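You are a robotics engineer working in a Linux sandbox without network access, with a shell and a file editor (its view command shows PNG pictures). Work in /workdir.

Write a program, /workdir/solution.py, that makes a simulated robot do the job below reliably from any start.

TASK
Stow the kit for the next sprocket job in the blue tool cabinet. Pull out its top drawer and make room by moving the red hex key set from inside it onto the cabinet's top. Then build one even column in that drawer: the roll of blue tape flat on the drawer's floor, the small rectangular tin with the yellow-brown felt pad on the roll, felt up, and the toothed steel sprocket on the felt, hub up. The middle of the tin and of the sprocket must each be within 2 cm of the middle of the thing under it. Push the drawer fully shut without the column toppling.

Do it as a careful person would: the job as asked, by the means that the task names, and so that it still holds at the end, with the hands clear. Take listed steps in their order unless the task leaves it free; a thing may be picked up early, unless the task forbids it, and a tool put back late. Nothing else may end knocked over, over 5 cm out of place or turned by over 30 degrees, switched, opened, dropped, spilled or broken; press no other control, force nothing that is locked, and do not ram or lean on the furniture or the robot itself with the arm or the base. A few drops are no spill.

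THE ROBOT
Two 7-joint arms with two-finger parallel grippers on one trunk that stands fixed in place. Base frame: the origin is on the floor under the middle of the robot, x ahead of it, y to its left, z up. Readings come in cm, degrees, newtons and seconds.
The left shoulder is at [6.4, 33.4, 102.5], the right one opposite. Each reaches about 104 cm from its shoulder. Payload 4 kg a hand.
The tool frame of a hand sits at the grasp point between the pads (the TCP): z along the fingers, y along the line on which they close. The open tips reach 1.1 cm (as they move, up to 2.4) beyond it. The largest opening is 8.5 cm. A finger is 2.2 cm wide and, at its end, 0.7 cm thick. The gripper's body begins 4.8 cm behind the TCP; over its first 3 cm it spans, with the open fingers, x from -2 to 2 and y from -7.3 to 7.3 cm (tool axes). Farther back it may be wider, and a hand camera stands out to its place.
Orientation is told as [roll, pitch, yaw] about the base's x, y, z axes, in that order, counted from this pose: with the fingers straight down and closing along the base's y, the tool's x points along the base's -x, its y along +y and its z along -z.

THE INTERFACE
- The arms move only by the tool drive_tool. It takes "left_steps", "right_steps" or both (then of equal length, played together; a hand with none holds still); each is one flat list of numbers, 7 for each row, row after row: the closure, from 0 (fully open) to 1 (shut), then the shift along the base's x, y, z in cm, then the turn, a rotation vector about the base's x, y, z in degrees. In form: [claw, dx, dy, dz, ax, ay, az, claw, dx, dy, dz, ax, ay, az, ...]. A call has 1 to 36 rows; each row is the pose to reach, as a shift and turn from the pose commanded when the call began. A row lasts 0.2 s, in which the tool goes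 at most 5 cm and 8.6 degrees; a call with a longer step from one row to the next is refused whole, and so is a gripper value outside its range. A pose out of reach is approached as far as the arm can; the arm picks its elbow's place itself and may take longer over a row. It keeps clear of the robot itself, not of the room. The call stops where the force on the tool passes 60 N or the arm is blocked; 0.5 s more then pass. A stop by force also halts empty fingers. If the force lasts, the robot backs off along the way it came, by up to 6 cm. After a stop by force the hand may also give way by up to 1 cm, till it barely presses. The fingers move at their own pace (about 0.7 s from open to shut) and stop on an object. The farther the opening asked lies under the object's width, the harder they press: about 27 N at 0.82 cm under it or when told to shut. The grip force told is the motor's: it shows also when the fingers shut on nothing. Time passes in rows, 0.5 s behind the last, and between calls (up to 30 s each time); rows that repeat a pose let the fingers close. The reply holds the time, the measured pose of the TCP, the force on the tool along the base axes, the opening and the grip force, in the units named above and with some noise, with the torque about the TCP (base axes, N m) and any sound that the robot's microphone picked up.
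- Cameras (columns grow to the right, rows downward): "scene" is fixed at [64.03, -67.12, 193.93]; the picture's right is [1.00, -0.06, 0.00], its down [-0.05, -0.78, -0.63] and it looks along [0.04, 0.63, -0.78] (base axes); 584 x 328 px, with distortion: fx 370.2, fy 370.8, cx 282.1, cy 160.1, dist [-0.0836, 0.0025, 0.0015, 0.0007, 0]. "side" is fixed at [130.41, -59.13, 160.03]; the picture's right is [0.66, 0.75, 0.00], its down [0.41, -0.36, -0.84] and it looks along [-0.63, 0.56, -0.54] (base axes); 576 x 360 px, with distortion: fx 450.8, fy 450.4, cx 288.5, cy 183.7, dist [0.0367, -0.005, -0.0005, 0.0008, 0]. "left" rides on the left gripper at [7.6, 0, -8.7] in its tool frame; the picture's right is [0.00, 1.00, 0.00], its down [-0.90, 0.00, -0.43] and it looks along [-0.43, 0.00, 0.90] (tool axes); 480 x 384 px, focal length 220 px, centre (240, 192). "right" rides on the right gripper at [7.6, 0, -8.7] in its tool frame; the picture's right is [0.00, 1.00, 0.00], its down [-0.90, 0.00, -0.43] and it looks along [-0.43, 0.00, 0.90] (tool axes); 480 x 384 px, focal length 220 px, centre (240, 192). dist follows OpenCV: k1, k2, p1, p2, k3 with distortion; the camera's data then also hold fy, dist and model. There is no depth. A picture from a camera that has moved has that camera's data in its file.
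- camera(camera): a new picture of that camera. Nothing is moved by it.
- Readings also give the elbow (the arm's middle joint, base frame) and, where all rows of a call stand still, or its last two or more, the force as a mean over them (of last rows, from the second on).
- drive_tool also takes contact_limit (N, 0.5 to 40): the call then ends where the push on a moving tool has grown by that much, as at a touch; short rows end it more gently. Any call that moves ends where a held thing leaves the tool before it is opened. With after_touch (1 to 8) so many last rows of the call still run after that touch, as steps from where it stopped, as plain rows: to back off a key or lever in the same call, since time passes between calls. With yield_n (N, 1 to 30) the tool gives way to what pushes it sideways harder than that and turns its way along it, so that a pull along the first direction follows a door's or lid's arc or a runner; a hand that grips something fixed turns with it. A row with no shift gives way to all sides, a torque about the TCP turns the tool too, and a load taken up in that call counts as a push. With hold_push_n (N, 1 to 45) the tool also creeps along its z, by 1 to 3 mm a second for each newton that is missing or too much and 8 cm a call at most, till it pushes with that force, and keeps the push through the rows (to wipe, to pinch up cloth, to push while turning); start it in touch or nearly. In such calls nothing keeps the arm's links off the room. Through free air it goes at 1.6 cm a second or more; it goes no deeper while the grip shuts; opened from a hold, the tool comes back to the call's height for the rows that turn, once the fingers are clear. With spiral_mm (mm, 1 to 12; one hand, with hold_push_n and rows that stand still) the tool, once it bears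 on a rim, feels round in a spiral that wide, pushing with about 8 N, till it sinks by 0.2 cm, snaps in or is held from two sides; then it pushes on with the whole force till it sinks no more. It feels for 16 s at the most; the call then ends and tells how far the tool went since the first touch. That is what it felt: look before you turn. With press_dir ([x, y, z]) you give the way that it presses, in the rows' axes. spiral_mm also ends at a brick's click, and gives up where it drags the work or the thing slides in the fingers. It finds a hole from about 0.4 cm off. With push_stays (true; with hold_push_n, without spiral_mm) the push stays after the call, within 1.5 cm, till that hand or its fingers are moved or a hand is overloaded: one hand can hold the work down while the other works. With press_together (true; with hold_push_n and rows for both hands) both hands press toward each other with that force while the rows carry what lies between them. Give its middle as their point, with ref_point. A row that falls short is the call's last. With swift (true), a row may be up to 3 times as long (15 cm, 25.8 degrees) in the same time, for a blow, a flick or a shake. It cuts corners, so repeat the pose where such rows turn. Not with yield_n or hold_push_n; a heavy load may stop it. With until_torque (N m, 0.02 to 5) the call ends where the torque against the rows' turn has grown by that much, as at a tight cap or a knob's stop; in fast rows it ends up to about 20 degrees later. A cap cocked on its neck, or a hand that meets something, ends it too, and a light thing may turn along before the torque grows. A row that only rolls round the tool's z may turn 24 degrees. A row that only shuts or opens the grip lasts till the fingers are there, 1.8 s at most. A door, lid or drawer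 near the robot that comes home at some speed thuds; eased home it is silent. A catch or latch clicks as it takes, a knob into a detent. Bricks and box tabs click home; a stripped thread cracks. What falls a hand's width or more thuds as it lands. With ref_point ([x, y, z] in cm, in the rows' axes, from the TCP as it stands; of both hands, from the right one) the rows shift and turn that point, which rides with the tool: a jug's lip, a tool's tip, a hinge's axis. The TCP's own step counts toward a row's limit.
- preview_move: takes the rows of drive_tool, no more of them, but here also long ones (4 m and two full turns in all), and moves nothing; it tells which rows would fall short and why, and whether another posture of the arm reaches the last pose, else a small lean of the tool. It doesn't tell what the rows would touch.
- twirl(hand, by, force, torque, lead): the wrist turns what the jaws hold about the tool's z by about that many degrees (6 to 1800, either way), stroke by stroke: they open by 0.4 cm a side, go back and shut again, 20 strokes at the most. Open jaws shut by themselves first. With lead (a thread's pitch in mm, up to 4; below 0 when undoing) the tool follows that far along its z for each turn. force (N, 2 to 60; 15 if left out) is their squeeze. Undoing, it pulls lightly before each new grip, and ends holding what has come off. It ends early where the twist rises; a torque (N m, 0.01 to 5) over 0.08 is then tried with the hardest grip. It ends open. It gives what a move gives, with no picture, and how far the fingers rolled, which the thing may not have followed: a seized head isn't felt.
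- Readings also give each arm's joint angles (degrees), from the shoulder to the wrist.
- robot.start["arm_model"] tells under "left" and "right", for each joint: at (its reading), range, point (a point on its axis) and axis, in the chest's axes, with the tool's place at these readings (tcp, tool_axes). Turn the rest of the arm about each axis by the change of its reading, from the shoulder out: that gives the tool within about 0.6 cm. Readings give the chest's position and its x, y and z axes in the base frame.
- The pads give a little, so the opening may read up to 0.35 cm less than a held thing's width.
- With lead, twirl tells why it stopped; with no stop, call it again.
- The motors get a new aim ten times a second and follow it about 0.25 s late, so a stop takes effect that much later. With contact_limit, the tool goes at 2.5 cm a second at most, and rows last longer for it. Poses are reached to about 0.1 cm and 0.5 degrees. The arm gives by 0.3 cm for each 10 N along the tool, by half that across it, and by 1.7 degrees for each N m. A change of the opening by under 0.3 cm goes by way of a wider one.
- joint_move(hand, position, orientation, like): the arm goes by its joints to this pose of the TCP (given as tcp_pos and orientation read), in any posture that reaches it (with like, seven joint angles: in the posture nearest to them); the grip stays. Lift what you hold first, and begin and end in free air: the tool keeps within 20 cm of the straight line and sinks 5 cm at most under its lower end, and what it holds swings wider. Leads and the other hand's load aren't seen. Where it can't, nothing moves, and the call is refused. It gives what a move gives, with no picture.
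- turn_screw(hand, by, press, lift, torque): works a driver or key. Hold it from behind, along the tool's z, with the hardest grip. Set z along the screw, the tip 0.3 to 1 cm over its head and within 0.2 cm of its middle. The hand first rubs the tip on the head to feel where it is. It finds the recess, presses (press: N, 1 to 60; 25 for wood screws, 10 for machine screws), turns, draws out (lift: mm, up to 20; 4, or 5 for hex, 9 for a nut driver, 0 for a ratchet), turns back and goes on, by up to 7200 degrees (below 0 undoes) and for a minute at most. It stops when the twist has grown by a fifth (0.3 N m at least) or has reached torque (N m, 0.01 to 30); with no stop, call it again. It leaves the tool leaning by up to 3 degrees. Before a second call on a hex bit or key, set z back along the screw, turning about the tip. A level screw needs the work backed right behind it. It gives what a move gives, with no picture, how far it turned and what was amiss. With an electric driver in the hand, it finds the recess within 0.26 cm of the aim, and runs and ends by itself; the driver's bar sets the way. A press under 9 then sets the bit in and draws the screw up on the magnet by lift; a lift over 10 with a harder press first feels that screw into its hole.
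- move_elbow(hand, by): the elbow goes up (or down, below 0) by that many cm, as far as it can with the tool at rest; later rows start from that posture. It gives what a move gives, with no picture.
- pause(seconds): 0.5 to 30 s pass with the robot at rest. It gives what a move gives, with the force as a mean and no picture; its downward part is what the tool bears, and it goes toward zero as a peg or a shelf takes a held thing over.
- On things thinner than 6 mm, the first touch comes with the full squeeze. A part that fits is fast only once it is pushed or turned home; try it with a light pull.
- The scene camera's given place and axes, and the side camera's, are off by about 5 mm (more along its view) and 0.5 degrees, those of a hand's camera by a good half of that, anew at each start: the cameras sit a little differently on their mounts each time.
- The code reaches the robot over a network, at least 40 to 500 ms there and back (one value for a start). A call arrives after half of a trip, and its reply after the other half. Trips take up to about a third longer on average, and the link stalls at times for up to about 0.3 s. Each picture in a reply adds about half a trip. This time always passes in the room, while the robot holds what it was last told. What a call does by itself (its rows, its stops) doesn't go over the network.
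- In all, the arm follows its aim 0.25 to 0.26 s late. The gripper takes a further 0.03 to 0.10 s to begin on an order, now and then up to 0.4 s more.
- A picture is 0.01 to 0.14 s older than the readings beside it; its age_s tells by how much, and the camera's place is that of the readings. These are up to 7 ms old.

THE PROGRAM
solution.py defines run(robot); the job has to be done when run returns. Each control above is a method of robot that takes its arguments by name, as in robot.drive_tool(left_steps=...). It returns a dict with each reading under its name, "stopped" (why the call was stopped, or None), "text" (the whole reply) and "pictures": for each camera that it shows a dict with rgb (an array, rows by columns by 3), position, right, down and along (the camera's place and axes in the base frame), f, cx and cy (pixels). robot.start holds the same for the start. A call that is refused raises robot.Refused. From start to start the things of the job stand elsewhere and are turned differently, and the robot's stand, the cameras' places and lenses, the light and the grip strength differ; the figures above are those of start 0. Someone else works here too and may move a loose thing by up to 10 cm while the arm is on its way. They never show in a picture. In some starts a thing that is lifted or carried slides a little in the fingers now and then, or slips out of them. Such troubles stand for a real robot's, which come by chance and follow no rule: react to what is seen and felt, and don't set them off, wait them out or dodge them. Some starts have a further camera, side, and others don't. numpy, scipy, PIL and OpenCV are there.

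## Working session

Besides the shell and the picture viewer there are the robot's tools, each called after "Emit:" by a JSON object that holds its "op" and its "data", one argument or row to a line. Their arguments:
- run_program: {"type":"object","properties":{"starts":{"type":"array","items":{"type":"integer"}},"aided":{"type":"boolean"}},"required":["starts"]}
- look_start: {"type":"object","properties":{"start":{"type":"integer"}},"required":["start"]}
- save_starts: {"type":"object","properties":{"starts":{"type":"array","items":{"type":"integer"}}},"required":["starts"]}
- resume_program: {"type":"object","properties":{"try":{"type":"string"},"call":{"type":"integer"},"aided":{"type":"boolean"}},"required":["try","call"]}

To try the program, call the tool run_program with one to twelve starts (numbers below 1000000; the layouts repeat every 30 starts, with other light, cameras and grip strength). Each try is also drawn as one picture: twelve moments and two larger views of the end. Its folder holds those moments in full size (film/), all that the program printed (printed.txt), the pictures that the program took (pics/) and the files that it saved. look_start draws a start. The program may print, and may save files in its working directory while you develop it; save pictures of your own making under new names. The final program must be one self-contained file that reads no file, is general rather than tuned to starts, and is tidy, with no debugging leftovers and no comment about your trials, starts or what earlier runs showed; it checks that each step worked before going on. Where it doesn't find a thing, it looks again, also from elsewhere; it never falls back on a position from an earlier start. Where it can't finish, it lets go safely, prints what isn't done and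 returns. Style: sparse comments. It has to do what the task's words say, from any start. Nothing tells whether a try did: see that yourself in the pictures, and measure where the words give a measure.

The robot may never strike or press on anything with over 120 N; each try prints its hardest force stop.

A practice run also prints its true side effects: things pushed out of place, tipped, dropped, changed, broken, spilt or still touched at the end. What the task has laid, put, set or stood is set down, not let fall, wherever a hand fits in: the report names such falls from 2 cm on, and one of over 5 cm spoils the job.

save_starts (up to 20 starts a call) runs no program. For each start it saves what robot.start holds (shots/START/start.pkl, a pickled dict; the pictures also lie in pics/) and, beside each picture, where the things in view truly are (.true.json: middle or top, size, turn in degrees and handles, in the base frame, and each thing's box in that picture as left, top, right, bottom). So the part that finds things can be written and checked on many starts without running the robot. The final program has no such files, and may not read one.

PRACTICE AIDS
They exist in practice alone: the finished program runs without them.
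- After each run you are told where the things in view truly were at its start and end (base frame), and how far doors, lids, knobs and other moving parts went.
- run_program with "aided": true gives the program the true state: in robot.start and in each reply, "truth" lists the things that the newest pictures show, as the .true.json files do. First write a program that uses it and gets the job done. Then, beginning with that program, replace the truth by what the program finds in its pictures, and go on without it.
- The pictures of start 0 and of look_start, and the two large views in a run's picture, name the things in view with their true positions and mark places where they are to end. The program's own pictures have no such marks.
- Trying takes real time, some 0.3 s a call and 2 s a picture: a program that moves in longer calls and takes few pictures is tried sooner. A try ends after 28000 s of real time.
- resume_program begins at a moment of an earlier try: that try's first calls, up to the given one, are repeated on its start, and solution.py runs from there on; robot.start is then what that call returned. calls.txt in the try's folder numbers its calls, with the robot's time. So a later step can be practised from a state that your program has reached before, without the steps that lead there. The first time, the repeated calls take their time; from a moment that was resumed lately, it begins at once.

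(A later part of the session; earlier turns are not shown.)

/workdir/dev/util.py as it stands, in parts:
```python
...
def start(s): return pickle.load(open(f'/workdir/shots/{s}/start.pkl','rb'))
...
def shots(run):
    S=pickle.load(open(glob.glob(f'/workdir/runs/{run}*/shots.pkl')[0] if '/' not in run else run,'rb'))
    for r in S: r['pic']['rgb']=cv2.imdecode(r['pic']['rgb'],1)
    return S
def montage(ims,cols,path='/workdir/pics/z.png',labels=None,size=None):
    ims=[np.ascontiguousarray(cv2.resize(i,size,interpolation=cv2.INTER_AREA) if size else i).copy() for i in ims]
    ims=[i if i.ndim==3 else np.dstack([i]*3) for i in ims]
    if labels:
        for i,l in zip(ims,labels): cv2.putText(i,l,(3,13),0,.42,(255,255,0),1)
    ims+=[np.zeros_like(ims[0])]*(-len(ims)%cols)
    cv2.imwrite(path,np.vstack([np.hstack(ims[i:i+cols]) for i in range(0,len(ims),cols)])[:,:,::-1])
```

View /workdir/pics/z.png

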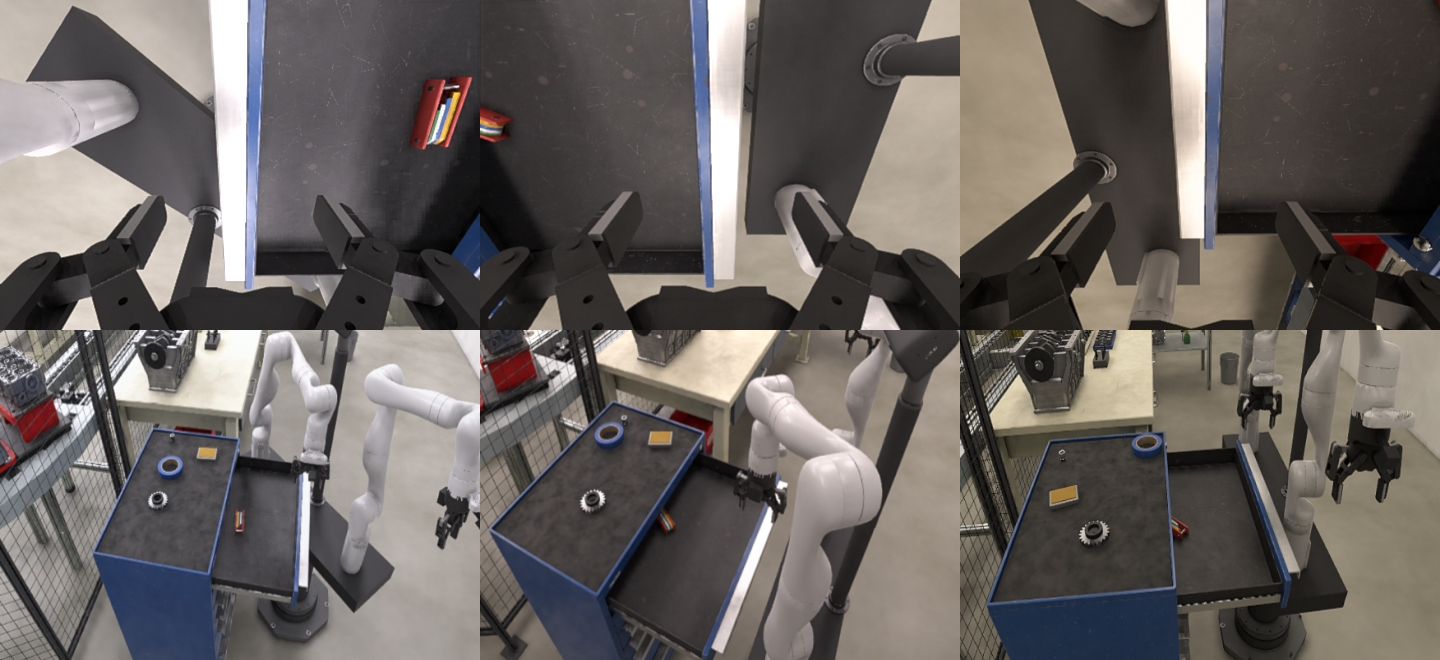

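```bash
cd /workdir/dev && wc -l *.py && cat p0_head.py p1_arm.py
```

```text
  129 aided.py
   28 base.py
   16 dbg.py
   37 e1.py
   70 kin.py
   29 m1.py
   19 m2.py
  148 p0_head.py
  159 p1_arm.py
   94 p3_body.py
  157 p4_plan.py
   44 t1.py
   28 t2.py
   25 t3.py
   37 util.py
 1020 total
"""Stow the sprocket kit in the top drawer of the blue tool cabinet. Units: cm, degrees, newtons."""
from dataclasses import dataclass, replace

import cv2
import numpy as np
from scipy import ndimage, optimize
from scipy.spatial.transform import Rotation

HANDS = ('left', 'right')
UP = np.array([0., 0., 1.])
FINGERS_DOWN = np.diag([-1., 1., -1.])
MAX_GAP = 8.5

# The cabinet, in its own frame: u out of its front, v along the front, z up.
TOP_Z, RIM_Z, FLOOR_Z = 96.0, 97.1, 85.2
HALF_U, HALF_V, RIM_WIDTH = 22.8, 33.8, 1.0
LIP_U, LIP_Z, HANDLE_TOP, HANDLE_HALF = 26.35, 91.75, 93.0, 29.2
INNER_FRONT, INNER_HALF = 21.0, 30.0
FULL_PULL = 33.0

# Uprights of the robot's stand: x, y, radius, top.
UPRIGHTS = ((-5., 0., 2.7, 190.), (6., 33., 4.8, 100.), (6., -33., 4.8, 100.))


class Trouble(Exception):
    """A step could not be done."""


def unit(v):
    return np.asarray(v, float) / np.linalg.norm(v, axis=-1, keepdims=True)


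def heading(deg):
    a = np.radians(deg)
    return np.stack([np.cos(a), np.sin(a), np.zeros_like(a)], -1)


def azimuth(v):
    return np.degrees(np.arctan2(v[..., 1], v[..., 0]))


def wrap(deg, period=360.):
    return (deg + period / 2) % period - period / 2


def turn(vector):
    return Rotation.from_rotvec(vector, degrees=True).as_matrix()


def turn_between(Ra, Rb):
    return Rotation.from_matrix(Rb @ np.swapaxes(Ra, -1, -2)).as_rotvec(degrees=True)


def tool_frame(z, y):
    return np.stack([np.cross(y, z), y, z], -1)


def top_down(yaw, tilt):
    """Tool frames with the hand camera toward `yaw` and the fingertips swung that way by `tilt`."""
    t = np.radians(tilt)[..., None]
    return tool_frame(heading(yaw) * np.sin(t) - UP * np.cos(t), heading(yaw - 90.))


def choices(*ranges):
    return [g.ravel() for g in np.meshgrid(*[np.asarray(r, float) for r in ranges], indexing='ij')]


def tip_reach(gap):
    """How far the fingertips stand beyond the TCP at this opening."""
    return np.sqrt(5.7 ** 2 - (gap / 2 - .5) ** 2) - 3.3


def flat_distance(a, b):
    return np.linalg.norm((np.asarray(a) - np.asarray(b))[..., :2], axis=-1)


@dataclass
class Cabinet:
    centre: np.ndarray
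    facing: float
    pulled: float = 0.

    @property
    def out(self):
        return heading(self.facing)

    @property
    def side(self):
        return heading(self.facing + 90.)

    def at(self, u, v, z):
        u, v, z = (np.asarray(a, float)[..., None] for a in (u, v, z))
        return self.centre + u * self.out + v * self.side + z * UP

    def local(self, points):
        return (points - self.centre) @ np.stack([self.out, self.side, UP], -1)

    def free_pull(self):
        """How far the drawer can come out and stay clear of the robot's stand."""
        pull = FULL_PULL
        for x, y, radius, _ in UPRIGHTS:
            u, v, _ = self.local(np.array([x, y, 0.]))
            if abs(v) < HALF_V + radius and u > HALF_U:
                pull = min(pull, u - radius - LIP_U - 2.5)
        return pull

    def surfaces(self):
        """Boxes that only the fingers may come close to."""
        d = self.pulled
        return np.array([(-HALF_U, HALF_U, -HALF_V, HALF_V, 0, TOP_Z),
                         (0, d + INNER_FRONT, -INNER_HALF, INNER_HALF, 83.5, FLOOR_Z),
                         (d + HALF_U, d + LIP_U, -HANDLE_HALF, HANDLE_HALF, 90.4, HANDLE_TOP)])

    def walls(self):
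        """Rim, drawer walls, lower handles and side bar, then the space beside and behind the cabinet."""
        d, u, v = self.pulled, HALF_U - RIM_WIDTH, HALF_V - RIM_WIDTH
        return np.array([(u, HALF_U, -HALF_V, HALF_V, 0, RIM_Z), (-HALF_U, -u, -HALF_V, HALF_V, 0, RIM_Z),
                         (-HALF_U, HALF_U, v, HALF_V, 0, RIM_Z), (-HALF_U, HALF_U, -HALF_V, -v, 0, RIM_Z),
                         (d + INNER_FRONT, d + HALF_U, -31.5, 31.5, 83.5, 93.3),
                         (0, d + HALF_U, INNER_HALF, 31.5, 83.5, 92.5),
                         (0, d + HALF_U, -31.5, -INNER_HALF, 83.5, 92.5),
                         (0, LIP_U, -HANDLE_HALF, HANDLE_HALF, 0, 83.8), (-20, 20, 0, 42, 0, 92),
                         (-200, 20, 60, 200, 0, 92), (-200, -12, 62, 200, 0, 135), (-200, -36, -200, 200, 0, 250)])


@dataclass
class Thing:
    name: str
    pos: np.ndarray   # middle of its underside
    yaw: float = 0.
    score: float = 0.


@dataclass(frozen=True)
class Kind:
    radius: float
    height: float
    grip: float       # width between the pads when held
    gap: float        # opening for taking and letting go
    tips: float       # height of the fingertips over its underside


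TAPE, TIN, SPROCKET, KEYS, OTHER = 'tape roll', 'felt tin', 'sprocket', 'hex key set', 'other'
KINDS = {TAPE: Kind(5.6, 2.5, 1.8, 4.8, .5), TIN: Kind(5.7, 1.9, 7.0, MAX_GAP, .35),
         SPROCKET: Kind(4.0, 2.4, 4.7, 7.4, 1.2), KEYS: Kind(5.5, 2.8, 3.6, 6.4, .45),
         OTHER: Kind(1.8, 3.0, 0, 0, 0)}
TAPE_HOLE, TAPE_WALL_MIDDLE = 3.8, 4.7


class Arm:
    """Kinematics of one arm, for many postures at once."""

    def __init__(self, start, hand):
        model = start['arm_model'][hand]
        axes, origin = np.array(start['chest axes']), np.array(start['chest position'])
        self.at = np.array(model['at'])
        self.low, self.high = np.array(model['range']).T
        self.points = np.array(model['point']) @ axes + origin
        self.axes = unit(np.array(model['axis']) @ axes)
        self.tcp = np.array(model['tcp']) @ axes + origin
        self.R = Rotation.from_matrix((np.array(model['tool_axes']) @ axes).T).as_matrix()
        self.cross = np.array([np.cross(np.eye(3), a) for a in self.axes])
        self.shoulder = np.array([*self.points[0, :2], self.points[1, 2]])
        self.upper = np.linalg.norm(self.points[3] - self.points[1])
        self.fore = np.linalg.norm(self.points[5] - self.points[3])
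        self.hand = np.linalg.norm(self.tcp - self.points[5])

    def forward(self, q):
        angle = np.radians(np.atleast_2d(q) - self.at)[..., None, None]
        turns = np.eye(3) + np.sin(angle) * self.cross + (1 - np.cos(angle)) * (self.cross @ self.cross)
        R, shift = np.eye(3), np.zeros((len(angle), 3))
        points, axes = np.empty((2, len(angle), 7, 3))
        for i in range(7):
            points[:, i], axes[:, i] = R @ self.points[i] + shift, R @ self.axes[i]
            R = R @ turns[:, i]
            shift = points[:, i] - R @ self.points[i]
        return R @ self.tcp + shift, R @ self.R, points, axes

    def follow(self, q, p, R):
        """Least joint motion from q to the poses, and whether they were reached."""
        q = np.array(q, float)
        busy = np.arange(len(q))
        for _ in range(14):
            at, frame, points, axes = self.forward(q[busy])
            error = np.hstack([p[busy] - at, 30 * np.radians(turn_between(frame, R[busy]))])
            far = np.linalg.norm(error, axis=1) > .1
            busy = busy[far]
            if not len(busy):
                break
            Jt = np.concatenate([np.cross(axes, at[:, None] - points), 30 * axes], -1)[far]
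            pull = np.linalg.solve(Jt.transpose(0, 2, 1) @ Jt + 2 * np.eye(6), error[far, :, None])
            step = np.degrees(Jt @ pull)[..., 0]
            q[busy] += step * np.minimum(1, 25 / np.abs(step).max(1, keepdims=True))
        return q, ~np.isin(np.arange(len(q)), busy)

    def posture(self, p, R, flip=0):
        """Elbow-up postures for the poses; `flip` takes the wrist's other way of bending."""
        wrist = p - self.hand * R[..., 2] - self.shoulder
        span = np.clip(np.linalg.norm(wrist, axis=1), 15, self.upper + self.fore - .1)
        bend = np.arccos((span ** 2 - self.upper ** 2 - self.fore ** 2) / (2 * self.upper * self.fore))
        lean = np.arctan2(np.hypot(wrist[:, 0], wrist[:, 1]), wrist[:, 2])
        q = np.zeros((len(p), 7))
        q[:, 0] = azimuth(wrist) * np.sign(self.axes[0, 2])
        q[:, 1] = np.degrees(lean - np.arcsin(self.fore * np.sin(bend) / span))
        q[:, 3] = np.degrees(bend)
        _, straight, _, axes = self.forward(q)
        basis = tool_frame(axes[:, 4], axes[:, 5])
        M = basis.transpose(0, 2, 1) @ R @ straight.transpose(0, 2, 1) @ basis
        sign = 1 - 2 * np.asarray(flip)
        q[:, 4] = np.degrees(np.arctan2(sign * M[:, 1, 2], sign * M[:, 0, 2]))
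        q[:, 5] = sign * np.degrees(np.arccos(np.clip(M[:, 2, 2], -1, 1)))
        q[:, 6] = np.degrees(np.arctan2(sign * M[:, 2, 1], -sign * M[:, 2, 0]))
        q[:, 6] *= np.sign(np.sum(axes[:, 4] * axes[:, 6], 1))
        return q

    def slack(self, q):
        """Degrees left to the nearest joint limit or stretched-out posture."""
        limits = np.minimum(q - self.low, self.high - q).min(-1)
        return np.minimum.reduce([limits, (q[..., 3] - 8) / 2, np.abs(q[..., 5]) - 8])

    def links(self, points):
        shares = np.linspace(0, 1, 5)[1:, None]
        return np.concatenate([points[:, None, a] + shares * (points[:, None, b] - points[:, None, a])
                               for a, b in ((1, 3), (3, 5))], 1)


def hand_spheres(gap):
    """Spheres (x, y, z, radius) that fill the hand in its tool frame; the first eight are the fingers."""
    half, tip = gap / 2, tip_reach(gap)
    spheres = [(x, s * (half + .3), tip - .5, .5) for s in (-1, 1) for x in (-.6, .6)]
    spheres += [(0, s * (half + y), tip - z, r) for s in (-1, 1) for y, z, r in ((.4, 2., 1.1), (.9, 4., 1.4))]
    spheres += [(0, s * (2.8 + .3 * gap), -6.3, 2.) for s in (-1, 1)]
    spheres += [(0, s * 3., -9.5, 3.) for s in (-1, 1)]
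    spheres += [(0, 0, -6.8, 2.), (8.2, 0, -10., 3.), (5., 0, -12.5, 2.5), (6., 2., -20., 2.8), (6., -2., -20., 2.8)]
    spheres += [(0, 0, z, 4.4) for z in (-13., -19., -25.)]
    return np.array(spheres)


def box_distance(points, boxes):
    beyond = np.maximum(boxes[:, 0::2] - points[..., None, :], points[..., None, :] - boxes[:, 1::2])
    return (np.linalg.norm(np.maximum(beyond, 0), axis=-1) + np.minimum(beyond.max(-1), 0)).min(-1)


def post_distance(points, x, y, radius, top):
    aside, above = np.hypot(points[..., 0] - x, points[..., 1] - y) - radius, points[..., 2] - top
    return np.hypot(np.maximum(aside, 0), np.maximum(above, 0)) + np.minimum(np.maximum(aside, above), 0)


def clearance(arm, q, gap, cabinet, things):
    """Least distance from the arm to the furniture, the stand and the given things."""
    p, R, points, _ = arm.forward(q)
    hand = hand_spheres(gap)
    centres = np.concatenate([p[:, None] + hand[:, :3] @ R.transpose(0, 2, 1), arm.links(points)], 1)
    radii = np.r_[hand[:, 3], np.full(8, 6.5)]
    local = cabinet.local(centres)
    room = box_distance(local, cabinet.walls())
    room[:, 8:] = np.minimum(room[:, 8:], box_distance(local[:, 8:], cabinet.surfaces()))
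    for thing in things:
        kind = KINDS[thing.name]
        room = np.minimum(room, post_distance(centres, *thing.pos[:2], kind.radius, thing.pos[2] + kind.height))
    for x, y, radius, top in UPRIGHTS:
        stand = post_distance(centres, x, y, radius + 1, top)
        if flat_distance([x, y], arm.shoulder[:2]) < 5:
            stand[:, -8:-4] = np.inf
        room = np.minimum(room, stand)
    room = np.minimum(room, post_distance(centres, arm.shoulder[0], -arm.shoulder[1], 10., 152.))
    room = np.minimum(room, np.maximum(centres[..., 2] - 75., centres[..., 0] - 17.))
    return (room - radii).min(1)


class Trial:
    """Many candidate paths of one arm, followed side by side while their worst margins are kept."""

    def __init__(self, arm, q, cabinet, things=()):
        self.arm, self.cabinet, self.things = arm, cabinet, things
        self.q = np.array(q, float)
        self.first = None
        self.slack, self.room = np.full((2, len(q)), np.inf)

    def go(self, p, R, gap, steps=1, cabinet=None):
        live = np.flatnonzero(self.feasible())
        if len(live):
            p, R = np.broadcast_to(p, (len(self.q), 3))[live], np.broadcast_to(R, (len(self.q), 3, 3))[live]
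            p0, R0, _, _ = self.arm.forward(self.q[live])
            spin = turn_between(R0, R)
            for share in np.arange(1, steps + 1) / steps:
                q, reached = self.arm.follow(self.q[live], p0 + share * (p - p0), turn(share * spin) @ R0)
                room = clearance(self.arm, q, gap, cabinet or self.cabinet, self.things)
                self.q[live] = q
                self.slack[live] = np.minimum(self.slack[live], np.where(reached, self.arm.slack(q), -1))
                self.room[live] = np.minimum(self.room[live], room)
        if self.first is None:
            self.first = self.q.copy()
        return self

    def feasible(self):
        return (self.slack > 3) & (self.room > .3)

    def merit(self):
        margins = np.sqrt(np.clip(self.slack / 20, 0, 1)) + np.sqrt(np.clip(self.room / 3, 0, 1))
        return np.where(self.feasible(), margins, -np.inf)

    def subset(self, index):
        part = Trial(self.arm, self.q[index], self.cabinet, self.things)
        part.first, part.slack, part.room = self.first[index], self.slack[index], self.room[index]
        return part
```

```bash
cd /workdir/dev && cat p3_body.py p4_plan.py
```

```text
class Body:
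    """The robot's controls, with the newest readings."""

    def __init__(self, robot):
        self.robot, self.state = robot, robot.start
        self.arms = {hand: Arm(robot.start, hand) for hand in HANDS}
        self.aim = {hand: self.pose(hand) for hand in HANDS}
        self.closure = {hand: float(np.clip(1 - self.gap(hand) / MAX_GAP, 0, 1)) for hand in HANDS}

    def pose(self, hand):
        R = Rotation.from_euler('xyz', self.state[f'{hand}_orientation'], degrees=True).as_matrix()
        return np.array(self.state[f'{hand}_tcp_pos']), R @ FINGERS_DOWN

    def joints(self, hand):
        return np.array(self.state[f'{hand}_joint angles'])

    def gap(self, hand):
        return self.state[f'{hand}_grip_width']

    def force(self, hand):
        return np.array(self.state[f'{hand}_contact_force'])

    def drive(self, hand, rows, **options):
        steps = [float(x) for row in rows for x in (self.closure[hand], *row)]
        self.state = self.robot.drive_tool(**{f'{hand}_steps': steps}, **options)
        p, R = self.aim[hand]
        p, R = p + rows[-1, :3], turn(rows[-1, 3:]) @ R
        astray = np.linalg.norm(p - self.pose(hand)[0]) > .7
        self.aim[hand] = self.pose(hand) if self.state['stopped'] or astray else (p, R)
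        LOG(self, hand, 'drive')
        return self.state['stopped']

    def move(self, hand, p, R=None, speed=16., eased=True, **options):
        """Straight move, in as many calls as it takes. Tells why it stopped, if it did."""
        while True:
            p0, R0 = self.aim[hand]
            whole = np.r_[p - p0, np.zeros(3) if R is None else turn_between(R0, R)]
            rows = max(np.linalg.norm(whole[:3]) / (.2 * speed), np.linalg.norm(whole[3:]) / 8.)
            rows = max(1, int(np.ceil(rows * (np.pi / 2 if eased else 1))))
            calls = int(np.ceil(rows / 34))
            shares = np.linspace(0, 1, int(np.ceil(rows / calls)) + 1)[1:]
            if eased:
                shares = (1 - np.cos(np.pi * shares)) / 2
            stopped = self.drive(hand, np.r_[shares, 1.][:, None] * whole / calls, **options)
            if stopped or calls == 1:
                return stopped

    def reach(self, hand, p, R=None, **options):
        """A move through free air, which has to arrive."""
        stopped = self.move(hand, p, R, **options)
        if flat_distance(self.pose(hand)[0], p) > 1 or abs(self.pose(hand)[0][2] - p[2]) > 1:
            raise Trouble(f'the {hand} hand did not arrive ({stopped or "out of reach"})')

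    def feel(self, hand, p, limit, speed=1.5):
        """Creep toward p; true if something was touched on the way."""
        return bool(self.move(hand, p, speed=speed, eased=False, contact_limit=limit))

    def open(self, hand, gap):
        self.closure[hand] = 1 - gap / MAX_GAP
        if abs(self.gap(hand) - gap) > .2:
            self.drive(hand, np.zeros((2, 6)))

    def shut(self, hand):
        self.closure[hand] = 1.
        self.drive(hand, np.zeros((4, 6)))
        return self.gap(hand)

    def swing(self, hand, q, depth=0):
        """Joint move to the posture q, in halves if the robot will not take it whole."""
        p, R, _, _ = self.arms[hand].forward(q)
        angles = Rotation.from_matrix(R[0] @ FINGERS_DOWN).as_euler('xyz', degrees=True)
        try:
            self.state = self.robot.joint_move(hand=hand, position=p[0].tolist(), orientation=angles.tolist(),
                                               like=q.tolist())
            self.aim[hand] = self.pose(hand) if self.state['stopped'] else (p[0], R[0])
            LOG(self, hand, 'swing')
        except self.robot.Refused as refusal:
            print('REFUSED', refusal)
            if depth == 2:
                raise Trouble(f'the {hand} arm cannot change its posture ({refusal})')
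            self.swing(hand, (self.joints(hand) + q) / 2, depth + 1)
            self.swing(hand, q, depth + 1)
        if self.state['stopped']:
            raise Trouble(f'the {hand} arm was stopped ({self.state["stopped"]})')

    def picture(self, camera):
        try:
            reply = self.robot.camera(camera=camera)
        except self.robot.Refused:
            return None
        self.truth = reply.get('truth')
        return reply['pictures'][camera]


SAFE_Z = 108.        # a hand changes posture no lower than this
CARRY_Z = 100.3      # underside of a carried thing
HOVER = 11.5
FIRST_PULL, HANDLE_GAP, FRONT_GAP = 9., 6., 8.
FRONT_MIDDLE, FRONT_WIDTH, FRONT_Z = (INNER_FRONT + LIP_U) / 2, LIP_U - INNER_FRONT, 92.6


@dataclass
class Plan:
    hand: str
    posture: np.ndarray
    p: np.ndarray
    R: np.ndarray
    merit: float
    spin: float = 0.
    target: np.ndarray = None


def best_plan(plans, what):
    plans = [plan for plan in plans if np.isfinite(plan.merit)]
    if not plans:
        raise Trouble(f'no arm can {what}')
    return max(plans, key=lambda plan: plan.merit)


def hover_over(p, R):
    return p + HOVER * (UP - .6 * R[..., 2] * [1, 1, 0])


def lifted(p, z):
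    p = np.array(p, float)
    p[..., 2] = np.maximum(p[..., 2], z)
    return p


def plan_handle(arms, cabinet):
    """A level pinch on the handle's lip, for the first stretch of the pull."""
    v, yaw, roll, flip = choices(np.linspace(-25, 25, 11), (-40, -30, -15, 0, 15, 30, 40), (-1, 1), (0, 1))
    z = heading(cabinet.facing + 180 + yaw)
    R = tool_frame(z, roll[:, None] * UP)
    p = cabinet.at(cabinet.pulled + LIP_U + .3, v, LIP_Z)
    pulled = replace(cabinet, pulled=FIRST_PULL)
    end = p + (FIRST_PULL - cabinet.pulled) * cabinet.out
    plans = []
    for hand, arm in arms.items():
        start = lifted(p - 5 * z, SAFE_Z)
        trial = Trial(arm, arm.posture(start, R, flip), cabinet).go(start, R, MAX_GAP)
        trial.go(p - 5 * z, R, HANDLE_GAP, 2).go(p, R, HANDLE_GAP).go(end, R, HANDLE_GAP, 1, pulled)
        trial.go(end - 5 * z, R, HANDLE_GAP, 1, pulled).go(lifted(end - 5 * z, SAFE_Z), R, HANDLE_GAP, 2, pulled)
        merit = trial.merit() - (yaw / 60) ** 2 - np.abs(v) / 150 - np.abs(trial.first[:, 4:7:2]).sum(1) / 3000
        i = np.argmax(merit)
        plans.append(Plan(hand, trial.first[i], p[i], R[i], merit[i]))
    return best_plan(plans, 'reach the handle')


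def plan_slide(arms, cabinet, things, to, push):
    """Fingers down at the drawer's front: clamped on it to pull, or side-on against the lip to push."""
    v, about, tilt = choices(np.linspace(-24, 24, 13), (0, 180) if push else (-90, 90), (0, 15, 30))
    R = top_down(cabinet.facing + about, tilt)
    gap = 2. if push else FRONT_GAP
    p = cabinet.at(cabinet.pulled + (LIP_U + 1.1 if push else FRONT_MIDDLE), v, FRONT_Z)
    lead = 2.5 * cabinet.out * push
    plans = []
    for hand, arm in arms.items():
        start = lifted(p + lead, SAFE_Z)
        trial = Trial(arm, arm.posture(start, R), cabinet, things).go(start, R, gap).go(p + lead, R, gap, 2)
        for d in np.linspace(cabinet.pulled, to, 5)[1:]:
            moved = replace(cabinet, pulled=d)
            end = p + (d - cabinet.pulled) * cabinet.out
            trial.go(end, R, gap, 1, moved)
        trial.go(lifted(end + lead, SAFE_Z), R, gap, 2, moved)
        merit = trial.merit() - tilt / 40 - np.abs(v) / 100
        i = np.argmax(merit)
        plans.append(Plan(hand, trial.first[i], p[i], R[i], merit[i]))
    return best_plan(plans, 'reach the front of the drawer')


def grasps(thing, tilts):
    """TCP poses that take the thing, and how awkward each is."""
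    kind = KINDS[thing.name]
    round_about = np.arange(0, 360, 15)
    if thing.name == TAPE:
        yaw, tilt, side = choices(round_about, tilts, (-1, 1))
        shift, awkward = TAPE_WALL_MIDDLE * side[:, None] * heading(yaw - 90), 0
    elif thing.name == SPROCKET:
        yaw, tilt = choices(round_about, tilts)
        shift, awkward = 0, 0
    else:
        yaw, tilt, along = choices((thing.yaw, thing.yaw + 180), tilts, (-1.5, 0, 1.5))
        shift, awkward = along[:, None] * heading(yaw), np.abs(along) / 5
    R, t = top_down(yaw, tilt), np.radians(tilt)[:, None]
    pad = thing.pos + shift + (kind.tips + np.cos(t) + 1.1 * np.abs(np.sin(t))) * UP
    return pad - (tip_reach(kind.grip) - 1) * R[..., 2], R, awkward + np.abs(tilt) / 50


def plan_transfer(arms, cabinet, thing, others, targets, tilts):
    """The best way to take the thing and set it down, level, at one of the targets."""
    gap = KINDS[thing.name].gap
    p, R, awkward = grasps(thing, tilts)
    plans = []
    for hand, arm in arms.items():
        hover = hover_over(p, R)
        trial = Trial(arm, arm.posture(lifted(hover, SAFE_Z), R), cabinet, others)
        trial.go(lifted(hover, SAFE_Z), R, MAX_GAP).go(hover, R, MAX_GAP).go(p + 4 * UP, R, gap).go(p, R, gap)
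        trial.go(p + (CARRY_Z - thing.pos[2]) * UP, R, gap)
        merit = trial.merit() - awkward
        short = [i for i in np.argsort(-merit)[:14] if np.isfinite(merit[i])]
        if not short:
            continue
        grasp, goal, spin = choices(short, range(len(targets)), np.arange(-160, 161, 20))
        grasp, goal = grasp.astype(int), targets[goal.astype(int)]
        spun = turn(spin[:, None] * UP)
        p_down, R_down = goal + (spun @ (p[grasp] - thing.pos)[..., None])[..., 0], spun @ R[grasp]
        trial = trial.subset(grasp).go(p_down + (CARRY_Z - goal[:, 2:]) * UP, R_down, gap, 4)
        trial.go(p_down, R_down, gap, 2).go(lifted(hover_over(p_down, R_down), SAFE_Z), R_down, MAX_GAP, 2)
        merit = trial.merit() - awkward[grasp] - np.abs(spin) / 500 - flat_distance(goal, thing.pos) / 300
        i = np.argmax(merit)
        plans.append(Plan(hand, trial.first[i], p[grasp[i]], R[grasp[i]], merit[i], spin[i], goal[i]))
        DBG.append((hand, trial.slack[i], trial.room[i]))
    return best_plan(plans, f'carry the {thing.name}')


def parked(arm, cabinet):
    """A posture with the hand up and out to the side."""
    outward = np.sign(arm.shoulder[1])
    swing, radius = choices((85, 70, 100, 55), (30, 25))
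    p = lifted(arm.shoulder + radius[:, None] * heading(outward * swing), 119.)
    R = top_down(outward * swing, np.full(len(p), 10.))
    trial = Trial(arm, arm.posture(p, R), cabinet).go(p, R, MAX_GAP)
    return trial.first[np.argmax(trial.merit() - np.arange(len(p)) / 50)]


def column_spot(arms, cabinet):
    """A place on the open drawer's floor, clear of its walls and handy for both arms."""
    spots = cabinet.at((HALF_U + INNER_FRONT + cabinet.pulled) / 2 + 1, np.linspace(-14, 14, 15), FLOOR_Z)
    strain = sum((flat_distance(spots, arm.shoulder) - 45) ** 2 for arm in arms.values())
    return spots[np.argmin(strain)]


def free_spots(arms, cabinet, thing, others, count=6):
    """Places on the cabinet's top in easy reach, with room all round."""
    u, v = choices(np.arange(-12, 12.1, 2), np.arange(-23, 23.1, 2))
    spots = cabinet.at(u, v, TOP_Z)
    room = np.full(len(spots), 10.)
    for other in others:
        room = np.minimum(room, flat_distance(spots, other.pos) - KINDS[other.name].radius - KINDS[thing.name].radius)
    span = np.min([flat_distance(spots, arm.shoulder) for arm in arms.values()], 0)
    merit = np.where(room > 2, room - np.maximum(span - 50, 0) / 2 - flat_distance(spots, thing.pos) / 30, -np.inf)
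    found = []
    while len(found) < count and np.isfinite(merit.max()):
        found.append(spots[np.argmax(merit)])
        merit[flat_distance(spots, found[-1]) < 5] = -np.inf
    if not found:
        raise Trouble('no room is left on the top of the cabinet')
    return np.array(found)
```

```bash
cd /workdir/dev && cat dbg.py aided.py util.py t3.py; nproc; free -g; ls /workdir /workdir/runs
```

```text
import pickle
DBG=[]
SHOTS=[]
def LOG(b, h, tag):
    L=b.state
    extra=[l for l in L['text'].split('\n') if not l.startswith(('left_','right_','chest','time'))  and 'joints allow' not in l]
    print(f"  {tag} {h[0]} t{L['time']} p{L[h+'_tcp_pos']} o{L[h+'_orientation']} F{L[h+'_contact_force']} w{L[h+'_grip_width']} g{L[h+'_grasp_force']} q{[round(x) for x in L[h+'_joint angles']]}", ('STOP '+L['stopped']) if L['stopped'] else '', *[e for e in extra if not L['stopped'] or L['stopped'][:30] not in e])
NAMES={'masking tape':TAPE,'oiled felt pad':TIN,'timing sprocket':SPROCKET,'hex key set':KEYS,'socket':OTHER}
def true_things(truth):
    return {NAMES[t['name']]:Thing(NAMES[t['name']],np.r_[t['centre'][:2],t['foot_top_z'][0]],t['yaw'],t['tilt']) for t in truth or [] if t['name'] in NAMES}
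def SHOT(body, cam, pic, tag, **more):
    rec=dict(cam=cam,pic=dict(pic),tag=tag,truth=body.truth,state={k:v for k,v in body.state.items() if k not in('pictures','text','truth','arm_model')},**more)
    rec['pic']['rgb']=cv2.imencode('.png',pic['rgb'])[1]
    SHOTS.append(rec)
    pickle.dump(SHOTS,open('shots.pkl','wb'))

class Job:
    def __init__(self, robot):
        self.body = b = Body(robot)
        T={t['name']:t for t in robot.start['truth']}
        self.cabinet=Cabinet(np.r_[T['tool cabinet top']['top'][:2],0],round(float(azimuth(np.array(T['top tool cabinet drawer']['axis'])))))
        self.things=true_things(robot.start['truth'])
        self.away=set()

    def see(self, cam, tag):
        pic=self.body.picture(cam)
        SHOT(self.body,cam,pic,tag)
        new=true_things(self.body.truth)
        for n,t in new.items():
            o=self.things.get(n)
            if o is None or np.linalg.norm(o.pos-t.pos)>.15 or t.score: print('   truth',n,t.pos,'yaw',t.yaw,'tilt',t.score,'local',self.cabinet.local(t.pos).round(1))
        self.things.update(new)

    def rise(self, hand):
        p,_=self.body.aim[hand]
        if p[2]<SAFE_Z-.5: self.body.reach(hand,lifted(p,SAFE_Z))

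    def park(self, hand):
        if hand not in self.away:
            self.rise(hand)
            self.body.swing(hand,parked(self.body.arms[hand],self.cabinet))
            self.away.add(hand)

    def begin(self, plan):
        print('plan',plan.hand,round(plan.merit,2),plan.posture.round(),'spin',plan.spin,'tilt',np.degrees(np.arccos(-plan.R[2,2])).round())
        self.park(HANDS[1-HANDS.index(plan.hand)])
        self.rise(plan.hand)
        self.away.discard(plan.hand)
        self.body.swing(plan.hand,plan.posture)
        return plan.hand

    def open_drawer(self):
        b,c=self.body,self.cabinet
        plan=plan_handle(b.arms,c); h=self.begin(plan)
        back=-5*plan.R[:,2]
        b.open(h,HANDLE_GAP)
        b.reach(h,plan.p+back,plan.R)
        b.feel(h,plan.p,8,speed=2.5)
        b.shut(h)
        b.move(h,b.aim[h][0]+FIRST_PULL*c.out,speed=6)
        c.pulled=FIRST_PULL
        b.open(h,HANDLE_GAP)
        b.reach(h,b.aim[h][0]+back)
        self.rise(h)
        to=c.free_pull()
        plan=plan_slide(b.arms,c,list(self.things.values()),to,False); h=self.begin(plan)
        b.open(h,MAX_GAP)
        self.see(h,'front')
        b.open(h,FRONT_GAP)
        b.reach(h,plan.p+3.5*UP,plan.R)
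        b.feel(h,plan.p,6,speed=2.5)
        b.shut(h)
        b.move(h,b.aim[h][0]+(to-c.pulled)*c.out,speed=9)
        c.pulled=to
        b.open(h,MAX_GAP)
        self.rise(h)
        self.see(h,'opened')
        self.see('scene','opened')

    def transfer(self,name,targets,support=None):
        b,c,kind=self.body,self.cabinet,KINDS[name]
        for attempt in range(4):
            thing=self.things[name]
            others=[t for n,t in self.things.items() if n!=name and n not in self.stacked]
            plan=plan_transfer(b.arms,c,thing,others,targets,(-15,0,15,25,35,45)); h=self.begin(plan)
            b.open(h,MAX_GAP)
            b.reach(h,hover_over(plan.p,plan.R),plan.R)
            self.see(h,'hover '+name)
            if flat_distance(self.things[name].pos,thing.pos)>.3: print('MOVED'); continue
            b.reach(h,plan.p+3.5*UP,plan.R)
            self.see(h,'near '+name)
            if flat_distance(self.things[name].pos,thing.pos)>.3: print('MOVED'); continue
            b.open(h,kind.gap)
            b.feel(h,plan.p,5,speed=2)
            w=b.shut(h)
            up=(CARRY_Z-thing.pos[2])*UP
            if b.move(h,plan.p+up,speed=10): self.see(h,'lost'); self.see('scene','lost'); b.open(h,MAX_GAP); continue
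            self.see(h,'held '+name)
            S=turn(plan.spin*UP); p=plan.target+S@(plan.p-thing.pos); R=S@plan.R
            if b.move(h,p+(CARRY_Z-plan.target[2])*UP,R,speed=12): self.see(h,'lost'); self.see('scene','lost'); b.open(h,MAX_GAP); continue
            self.see(h,'over '+name)
            if b.move(h,p+1.5*UP,R,speed=10): self.see(h,'lost'); self.see('scene','lost'); b.open(h,MAX_GAP); continue
            if name!=KEYS: self.see(h,'low '+name)
            print('want',plan.target,p)
            b.feel(h,p-1*UP,3,speed=1)
            b.open(h,kind.gap)
            b.reach(h,b.aim[h][0]+4*UP)
            b.closure[h]=0
            b.reach(h,hover_over(p,R))
            self.see(h,'after '+name)
            return

    def close_drawer(self):
        b,c=self.body,self.cabinet
        plan=plan_slide(b.arms,c,[self.things[KEYS]],0,True); h=self.begin(plan)
        b.open(h,2.)
        b.reach(h,plan.p+2.5*c.out,plan.R)
        b.move(h,plan.p-(c.pulled-3)*c.out,speed=5)
        b.feel(h,plan.p-(c.pulled+1.5)*c.out,20,speed=1.2)
        print('lip at',c.local(b.pose(h)[0]))
        b.reach(h,b.aim[h][0]+2.5*c.out)
        b.closure[h]=0
        self.rise(h)
        self.park(h)

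    def run(self):
        b,c=self.body,self.cabinet
        self.stacked=[]
        self.open_drawer()
        if KEYS not in self.things: self.see('side','opened')
        print('HEX',c.local(self.things[KEYS].pos)-[c.pulled,0,0],wrap(self.things[KEYS].yaw-c.facing,180))
        self.transfer(KEYS,free_spots(b.arms,c,self.things[KEYS],[t for n,t in self.things.items() if n!=KEYS]))
        spot=column_spot(b.arms,c)
        for n in (TAPE,TIN,SPROCKET):
            self.transfer(n,np.array([spot]))
            self.stacked.append(n)
            spot=self.things[n].pos+KINDS[n].height*UP
        self.see('scene','column')
        self.close_drawer()

def run(robot):
    np.set_printoptions(precision=2,suppress=True,linewidth=170)
    Job(robot).run()
    print('.'*1500)
import pickle, json, glob, sys, numpy as np, cv2
sys.path.insert(0,'/workdir/dev')
np.set_printoptions(precision=2,suppress=True,linewidth=170)
def start(s): return pickle.load(open(f'/workdir/shots/{s}/start.pkl','rb'))
def truth(s):
    T={}
    for f in glob.glob(f'/workdir/shots/{s}/pics/*.true.json'):
        for t in json.load(open(f))['things']: T[t['name']]=t
    return T
def cab(s):
    T=truth(s); u=np.array(T['top tool cabinet drawer']['axis']); u/=np.linalg.norm(u)
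    return np.array(T['tool cabinet top']['top']),u,np.cross([0,0,1],u)
def load(path):
    p=json.load(open(path.replace('.png','.json')))
    p={k:(np.array(v) if isinstance(v,list) else v) for k,v in p.items()}
    p['rgb']=cv2.imread(path)[:,:,::-1].copy(); return p
def proj(pic,P):
    d=np.asarray(P,float)-pic['position']
    z=np.maximum(d@pic['along'],1e-3); x=d@pic['right']/z; y=d@pic['down']/z
    if 'dist' in pic:
        k1,k2,p1,p2,k3=pic['dist']; r=np.minimum(x*x+y*y,2); g=1+r*(k1+r*(k2+r*k3))
        x,y=x*g+2*p1*x*y+p2*(r+2*x*x),y*g+p1*(r+2*y*y)+2*p2*x*y
    return np.stack([pic['f']*x+pic['cx'],pic.get('fy',pic['f'])*y+pic['cy']],-1)
def sample(pic,P):
    uv=proj(pic,P).astype(np.float32)
    return cv2.remap(pic['rgb'],uv[...,0],uv[...,1],cv2.INTER_LINEAR)
def shots(run):
    S=pickle.load(open(glob.glob(f'/workdir/runs/{run}*/shots.pkl')[0] if '/' not in run else run,'rb'))
    for r in S: r['pic']['rgb']=cv2.imdecode(r['pic']['rgb'],1)
    return S
def montage(ims,cols,path='/workdir/pics/z.png',labels=None,size=None):
    ims=[np.ascontiguousarray(cv2.resize(i,size,interpolation=cv2.INTER_AREA) if size else i).copy() for i in ims]
    ims=[i if i.ndim==3 else np.dstack([i]*3) for i in ims]
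    if labels:
        for i,l in zip(ims,labels): cv2.putText(i,l,(3,13),0,.42,(255,255,0),1)
    ims+=[np.zeros_like(ims[0])]*(-len(ims)%cols)
    cv2.imwrite(path,np.vstack([np.hstack(ims[i:i+cols]) for i in range(0,len(ims),cols)])[:,:,::-1])
from util import *
DBG=[]
exec(open('p0_head.py').read()+open('p1_arm.py').read()+open('p4_plan.py').read())
import time
NAMES={'masking tape':TAPE,'oiled felt pad':TIN,'timing sprocket':SPROCKET,'hex key set':KEYS,'socket':OTHER}
def things(s): return [Thing(NAMES[n],np.r_[t['centre'][:2],t['foot_top_z'][0]],t['yaw']) for n,t in truth(s).items() if n in NAMES]
def tl(R): return round(np.degrees(np.arccos(-R[2,2]))*np.sign(R[2,0]+1e-9))
if __name__=='__main__':
  for s in range(30):
    d=start(s); C,u,v=cab(s); C[2]=0
    c=Cabinet(C,float(azimuth(u)))
    arms={h:Arm(d,h) for h in HANDS}; T=things(s)
    t0=time.time(); out=[]
    def tr(f):
        try:
            p=f(); out.append(f'{p.hand[0]} m{p.merit:5.2f} t{tl(p.R):3d}'); return p
        except Trouble: out.append('   NONE      ')
    tr(lambda:plan_handle(arms,c))
    c.pulled=9; tr(lambda:plan_slide(arms,c,T,c.free_pull(),False))
    c.pulled=c.free_pull(); tr(lambda:plan_slide(arms,c,T,0,True))
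    spot=column_spot(arms,c)
    for n,h in ((TAPE,0),(TIN,2.5),(SPROCKET,4.4)):
        th=[t for t in T if t.name==n][0]; T=[t for t in T if t is not th]
        tr(lambda:plan_transfer(arms,c,th,T,np.array([spot+h*UP]),(-15,0,15,25,35,45)))
    print(f'{s:2d}',' | '.join(out),round(time.time()-t0,1))
2
               total        used        free      shared  buff/cache   available
Mem:               3           0           3           0           0           3
Swap:              0           0           0
/workdir:
dev
pics
runs
shots
solution.py
start0
summ.py

/workdir/runs:
003_start0
004_start1
005_start0
005_start13
005_start14
005_start20
005_start29
005_start4
005_start6
005_start9
```

```bash
cd /workdir/dev && cat > m3.py <<'E'
from util import *
S=shots('005_start13')
print([(i,r['cam'],r['tag']) for i,r in enumerate(S)])
sel=[r for r in S if r['cam'] in('left','right')][:16]
montage([r['pic']['rgb'] for r in sel],4,labels=[r['tag'] for r in sel])
print({k:(v if k!='rgb' else v.shape) for k,v in S[0]['pic'].items()})
d=start(0); print(d.keys()); print({k:{a:(b if a!='rgb' else b.shape) for a,b in p.items()} for k,p in d['pictures'].items()})
print([ (s, 'side' in start(s)['pictures']) for s in range(30)])
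E
python3 m3.py
```

```text
[(0, 'right', 'front'), (1, 'right', 'opened'), (2, 'scene', 'opened'), (3, 'right', 'hover hex key set'), (4, 'right', 'near hex key set'), (5, 'right', 'held hex key set'), (6, 'right', 'over hex key set'), (7, 'right', 'after hex key set'), (8, 'right', 'hover tape roll'), (9, 'right', 'near tape roll'), (10, 'right', 'held tape roll'), (11, 'right', 'over tape roll'), (12, 'right', 'low tape roll'), (13, 'right', 'after tape roll'), (14, 'right', 'hover felt tin'), (15, 'right', 'near felt tin'), (16, 'right', 'held felt tin'), (17, 'right', 'over felt tin'), (18, 'right', 'low felt tin'), (19, 'right', 'after felt tin'), (20, 'right', 'hover sprocket'), (21, 'right', 'near sprocket'), (22, 'right', 'held sprocket'), (23, 'right', 'over sprocket'), (24, 'right', 'low sprocket'), (25, 'right', 'after sprocket'), (26, 'scene', 'column')]
{'position': array([ 42.46,   3.86, 116.59]), 'right': array([ 0.71, -0.71, -0.01]), 'down': array([-0.64, -0.64,  0.43]), 'along': array([-0.31, -0.3 , -0.9 ]), 'f': 219.9, 'cx': 240.0, 'cy': 192.0, 'age_s': 0.028, 'rgb': (384, 480, 3)}
dict_keys(['stopped', 'text', 'time', 'left_tcp_pos', 'left_orientation', 'left_contact_force', 'left_ft_torque', 'left_grip_width', 'left_grasp_force', 'left_joint angles', 'left_elbow', 'right_tcp_pos', 'right_orientation', 'right_contact_force', 'right_ft_torque', 'right_grip_width', 'right_grasp_force', 'right_joint angles', 'right_elbow', 'chest position', 'chest axes', 'pictures', 'arm_model'])
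{'scene': {'position': array([ 64.03, -67.12, 193.93]), 'right': array([ 1.  , -0.06,  0.  ]), 'down': array([-0.05, -0.78, -0.63]), 'along': array([ 0.04,  0.63, -0.78]), 'f': 370.2, 'cx': 282.1, 'cy': 160.1, 'fy': 370.8, 'dist': array([-0.08,  0.  ,  0.  ,  0.  ,  0.  ]), 'model': 'radial', 'age_s': 0.018, 'rgb': (328, 584, 3)}, 'right': {'position': array([ 27.26, -13.92, 130.26]), 'right': array([0., 1., 0.]), 'down': array([ 0.9 , -0.  ,  0.43]), 'along': array([ 0.43, -0.  , -0.9 ]), 'f': 219.9, 'cx': 240.0, 'cy': 192.0, 'age_s': 0.037, 'rgb': (384, 480, 3)}, 'left': {'position': array([ 24.34,  19.97, 132.01]), 'right': array([0., 1., 0.]), 'down': array([ 0.9 , -0.  ,  0.43]), 'along': array([ 0.43, -0.  , -0.9 ]), 'f': 219.9, 'cx': 240.0, 'cy': 192.0, 'age_s': 0.031, 'rgb': (384, 480, 3)}, 'side': {'position': array([130.41, -59.13, 160.03]), 'right': array([0.66, 0.75, 0.  ]), 'down': array([ 0.41, -0.36, -0.84]), 'along': array([-0.63,  0.56, -0.54]), 'f': 450.8, 'cx': 288.5, 'cy': 183.7, 'fy': 450.4, 'dist': array([ 0.04, -0.01, -0.  ,  0.  ,  0.  ]), 'model': 'radial', 'age_s': 0.021, 'rgb': (360, 576, 3)}}
[(0, True), (1, True), (2, True), (3, True), (4, True), (5, True), (6, True), (7, True), (8, True), (9, True), (10, True), (11, True), (12, True), (13, True), (14, True), (15, True), (16, True), (17, True), (18, True), (19, True), (20, True), (21, True), (22, True), (23, True), (24, True), (25, True), (26, True), (27, True), (28, True), (29, True)]
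```

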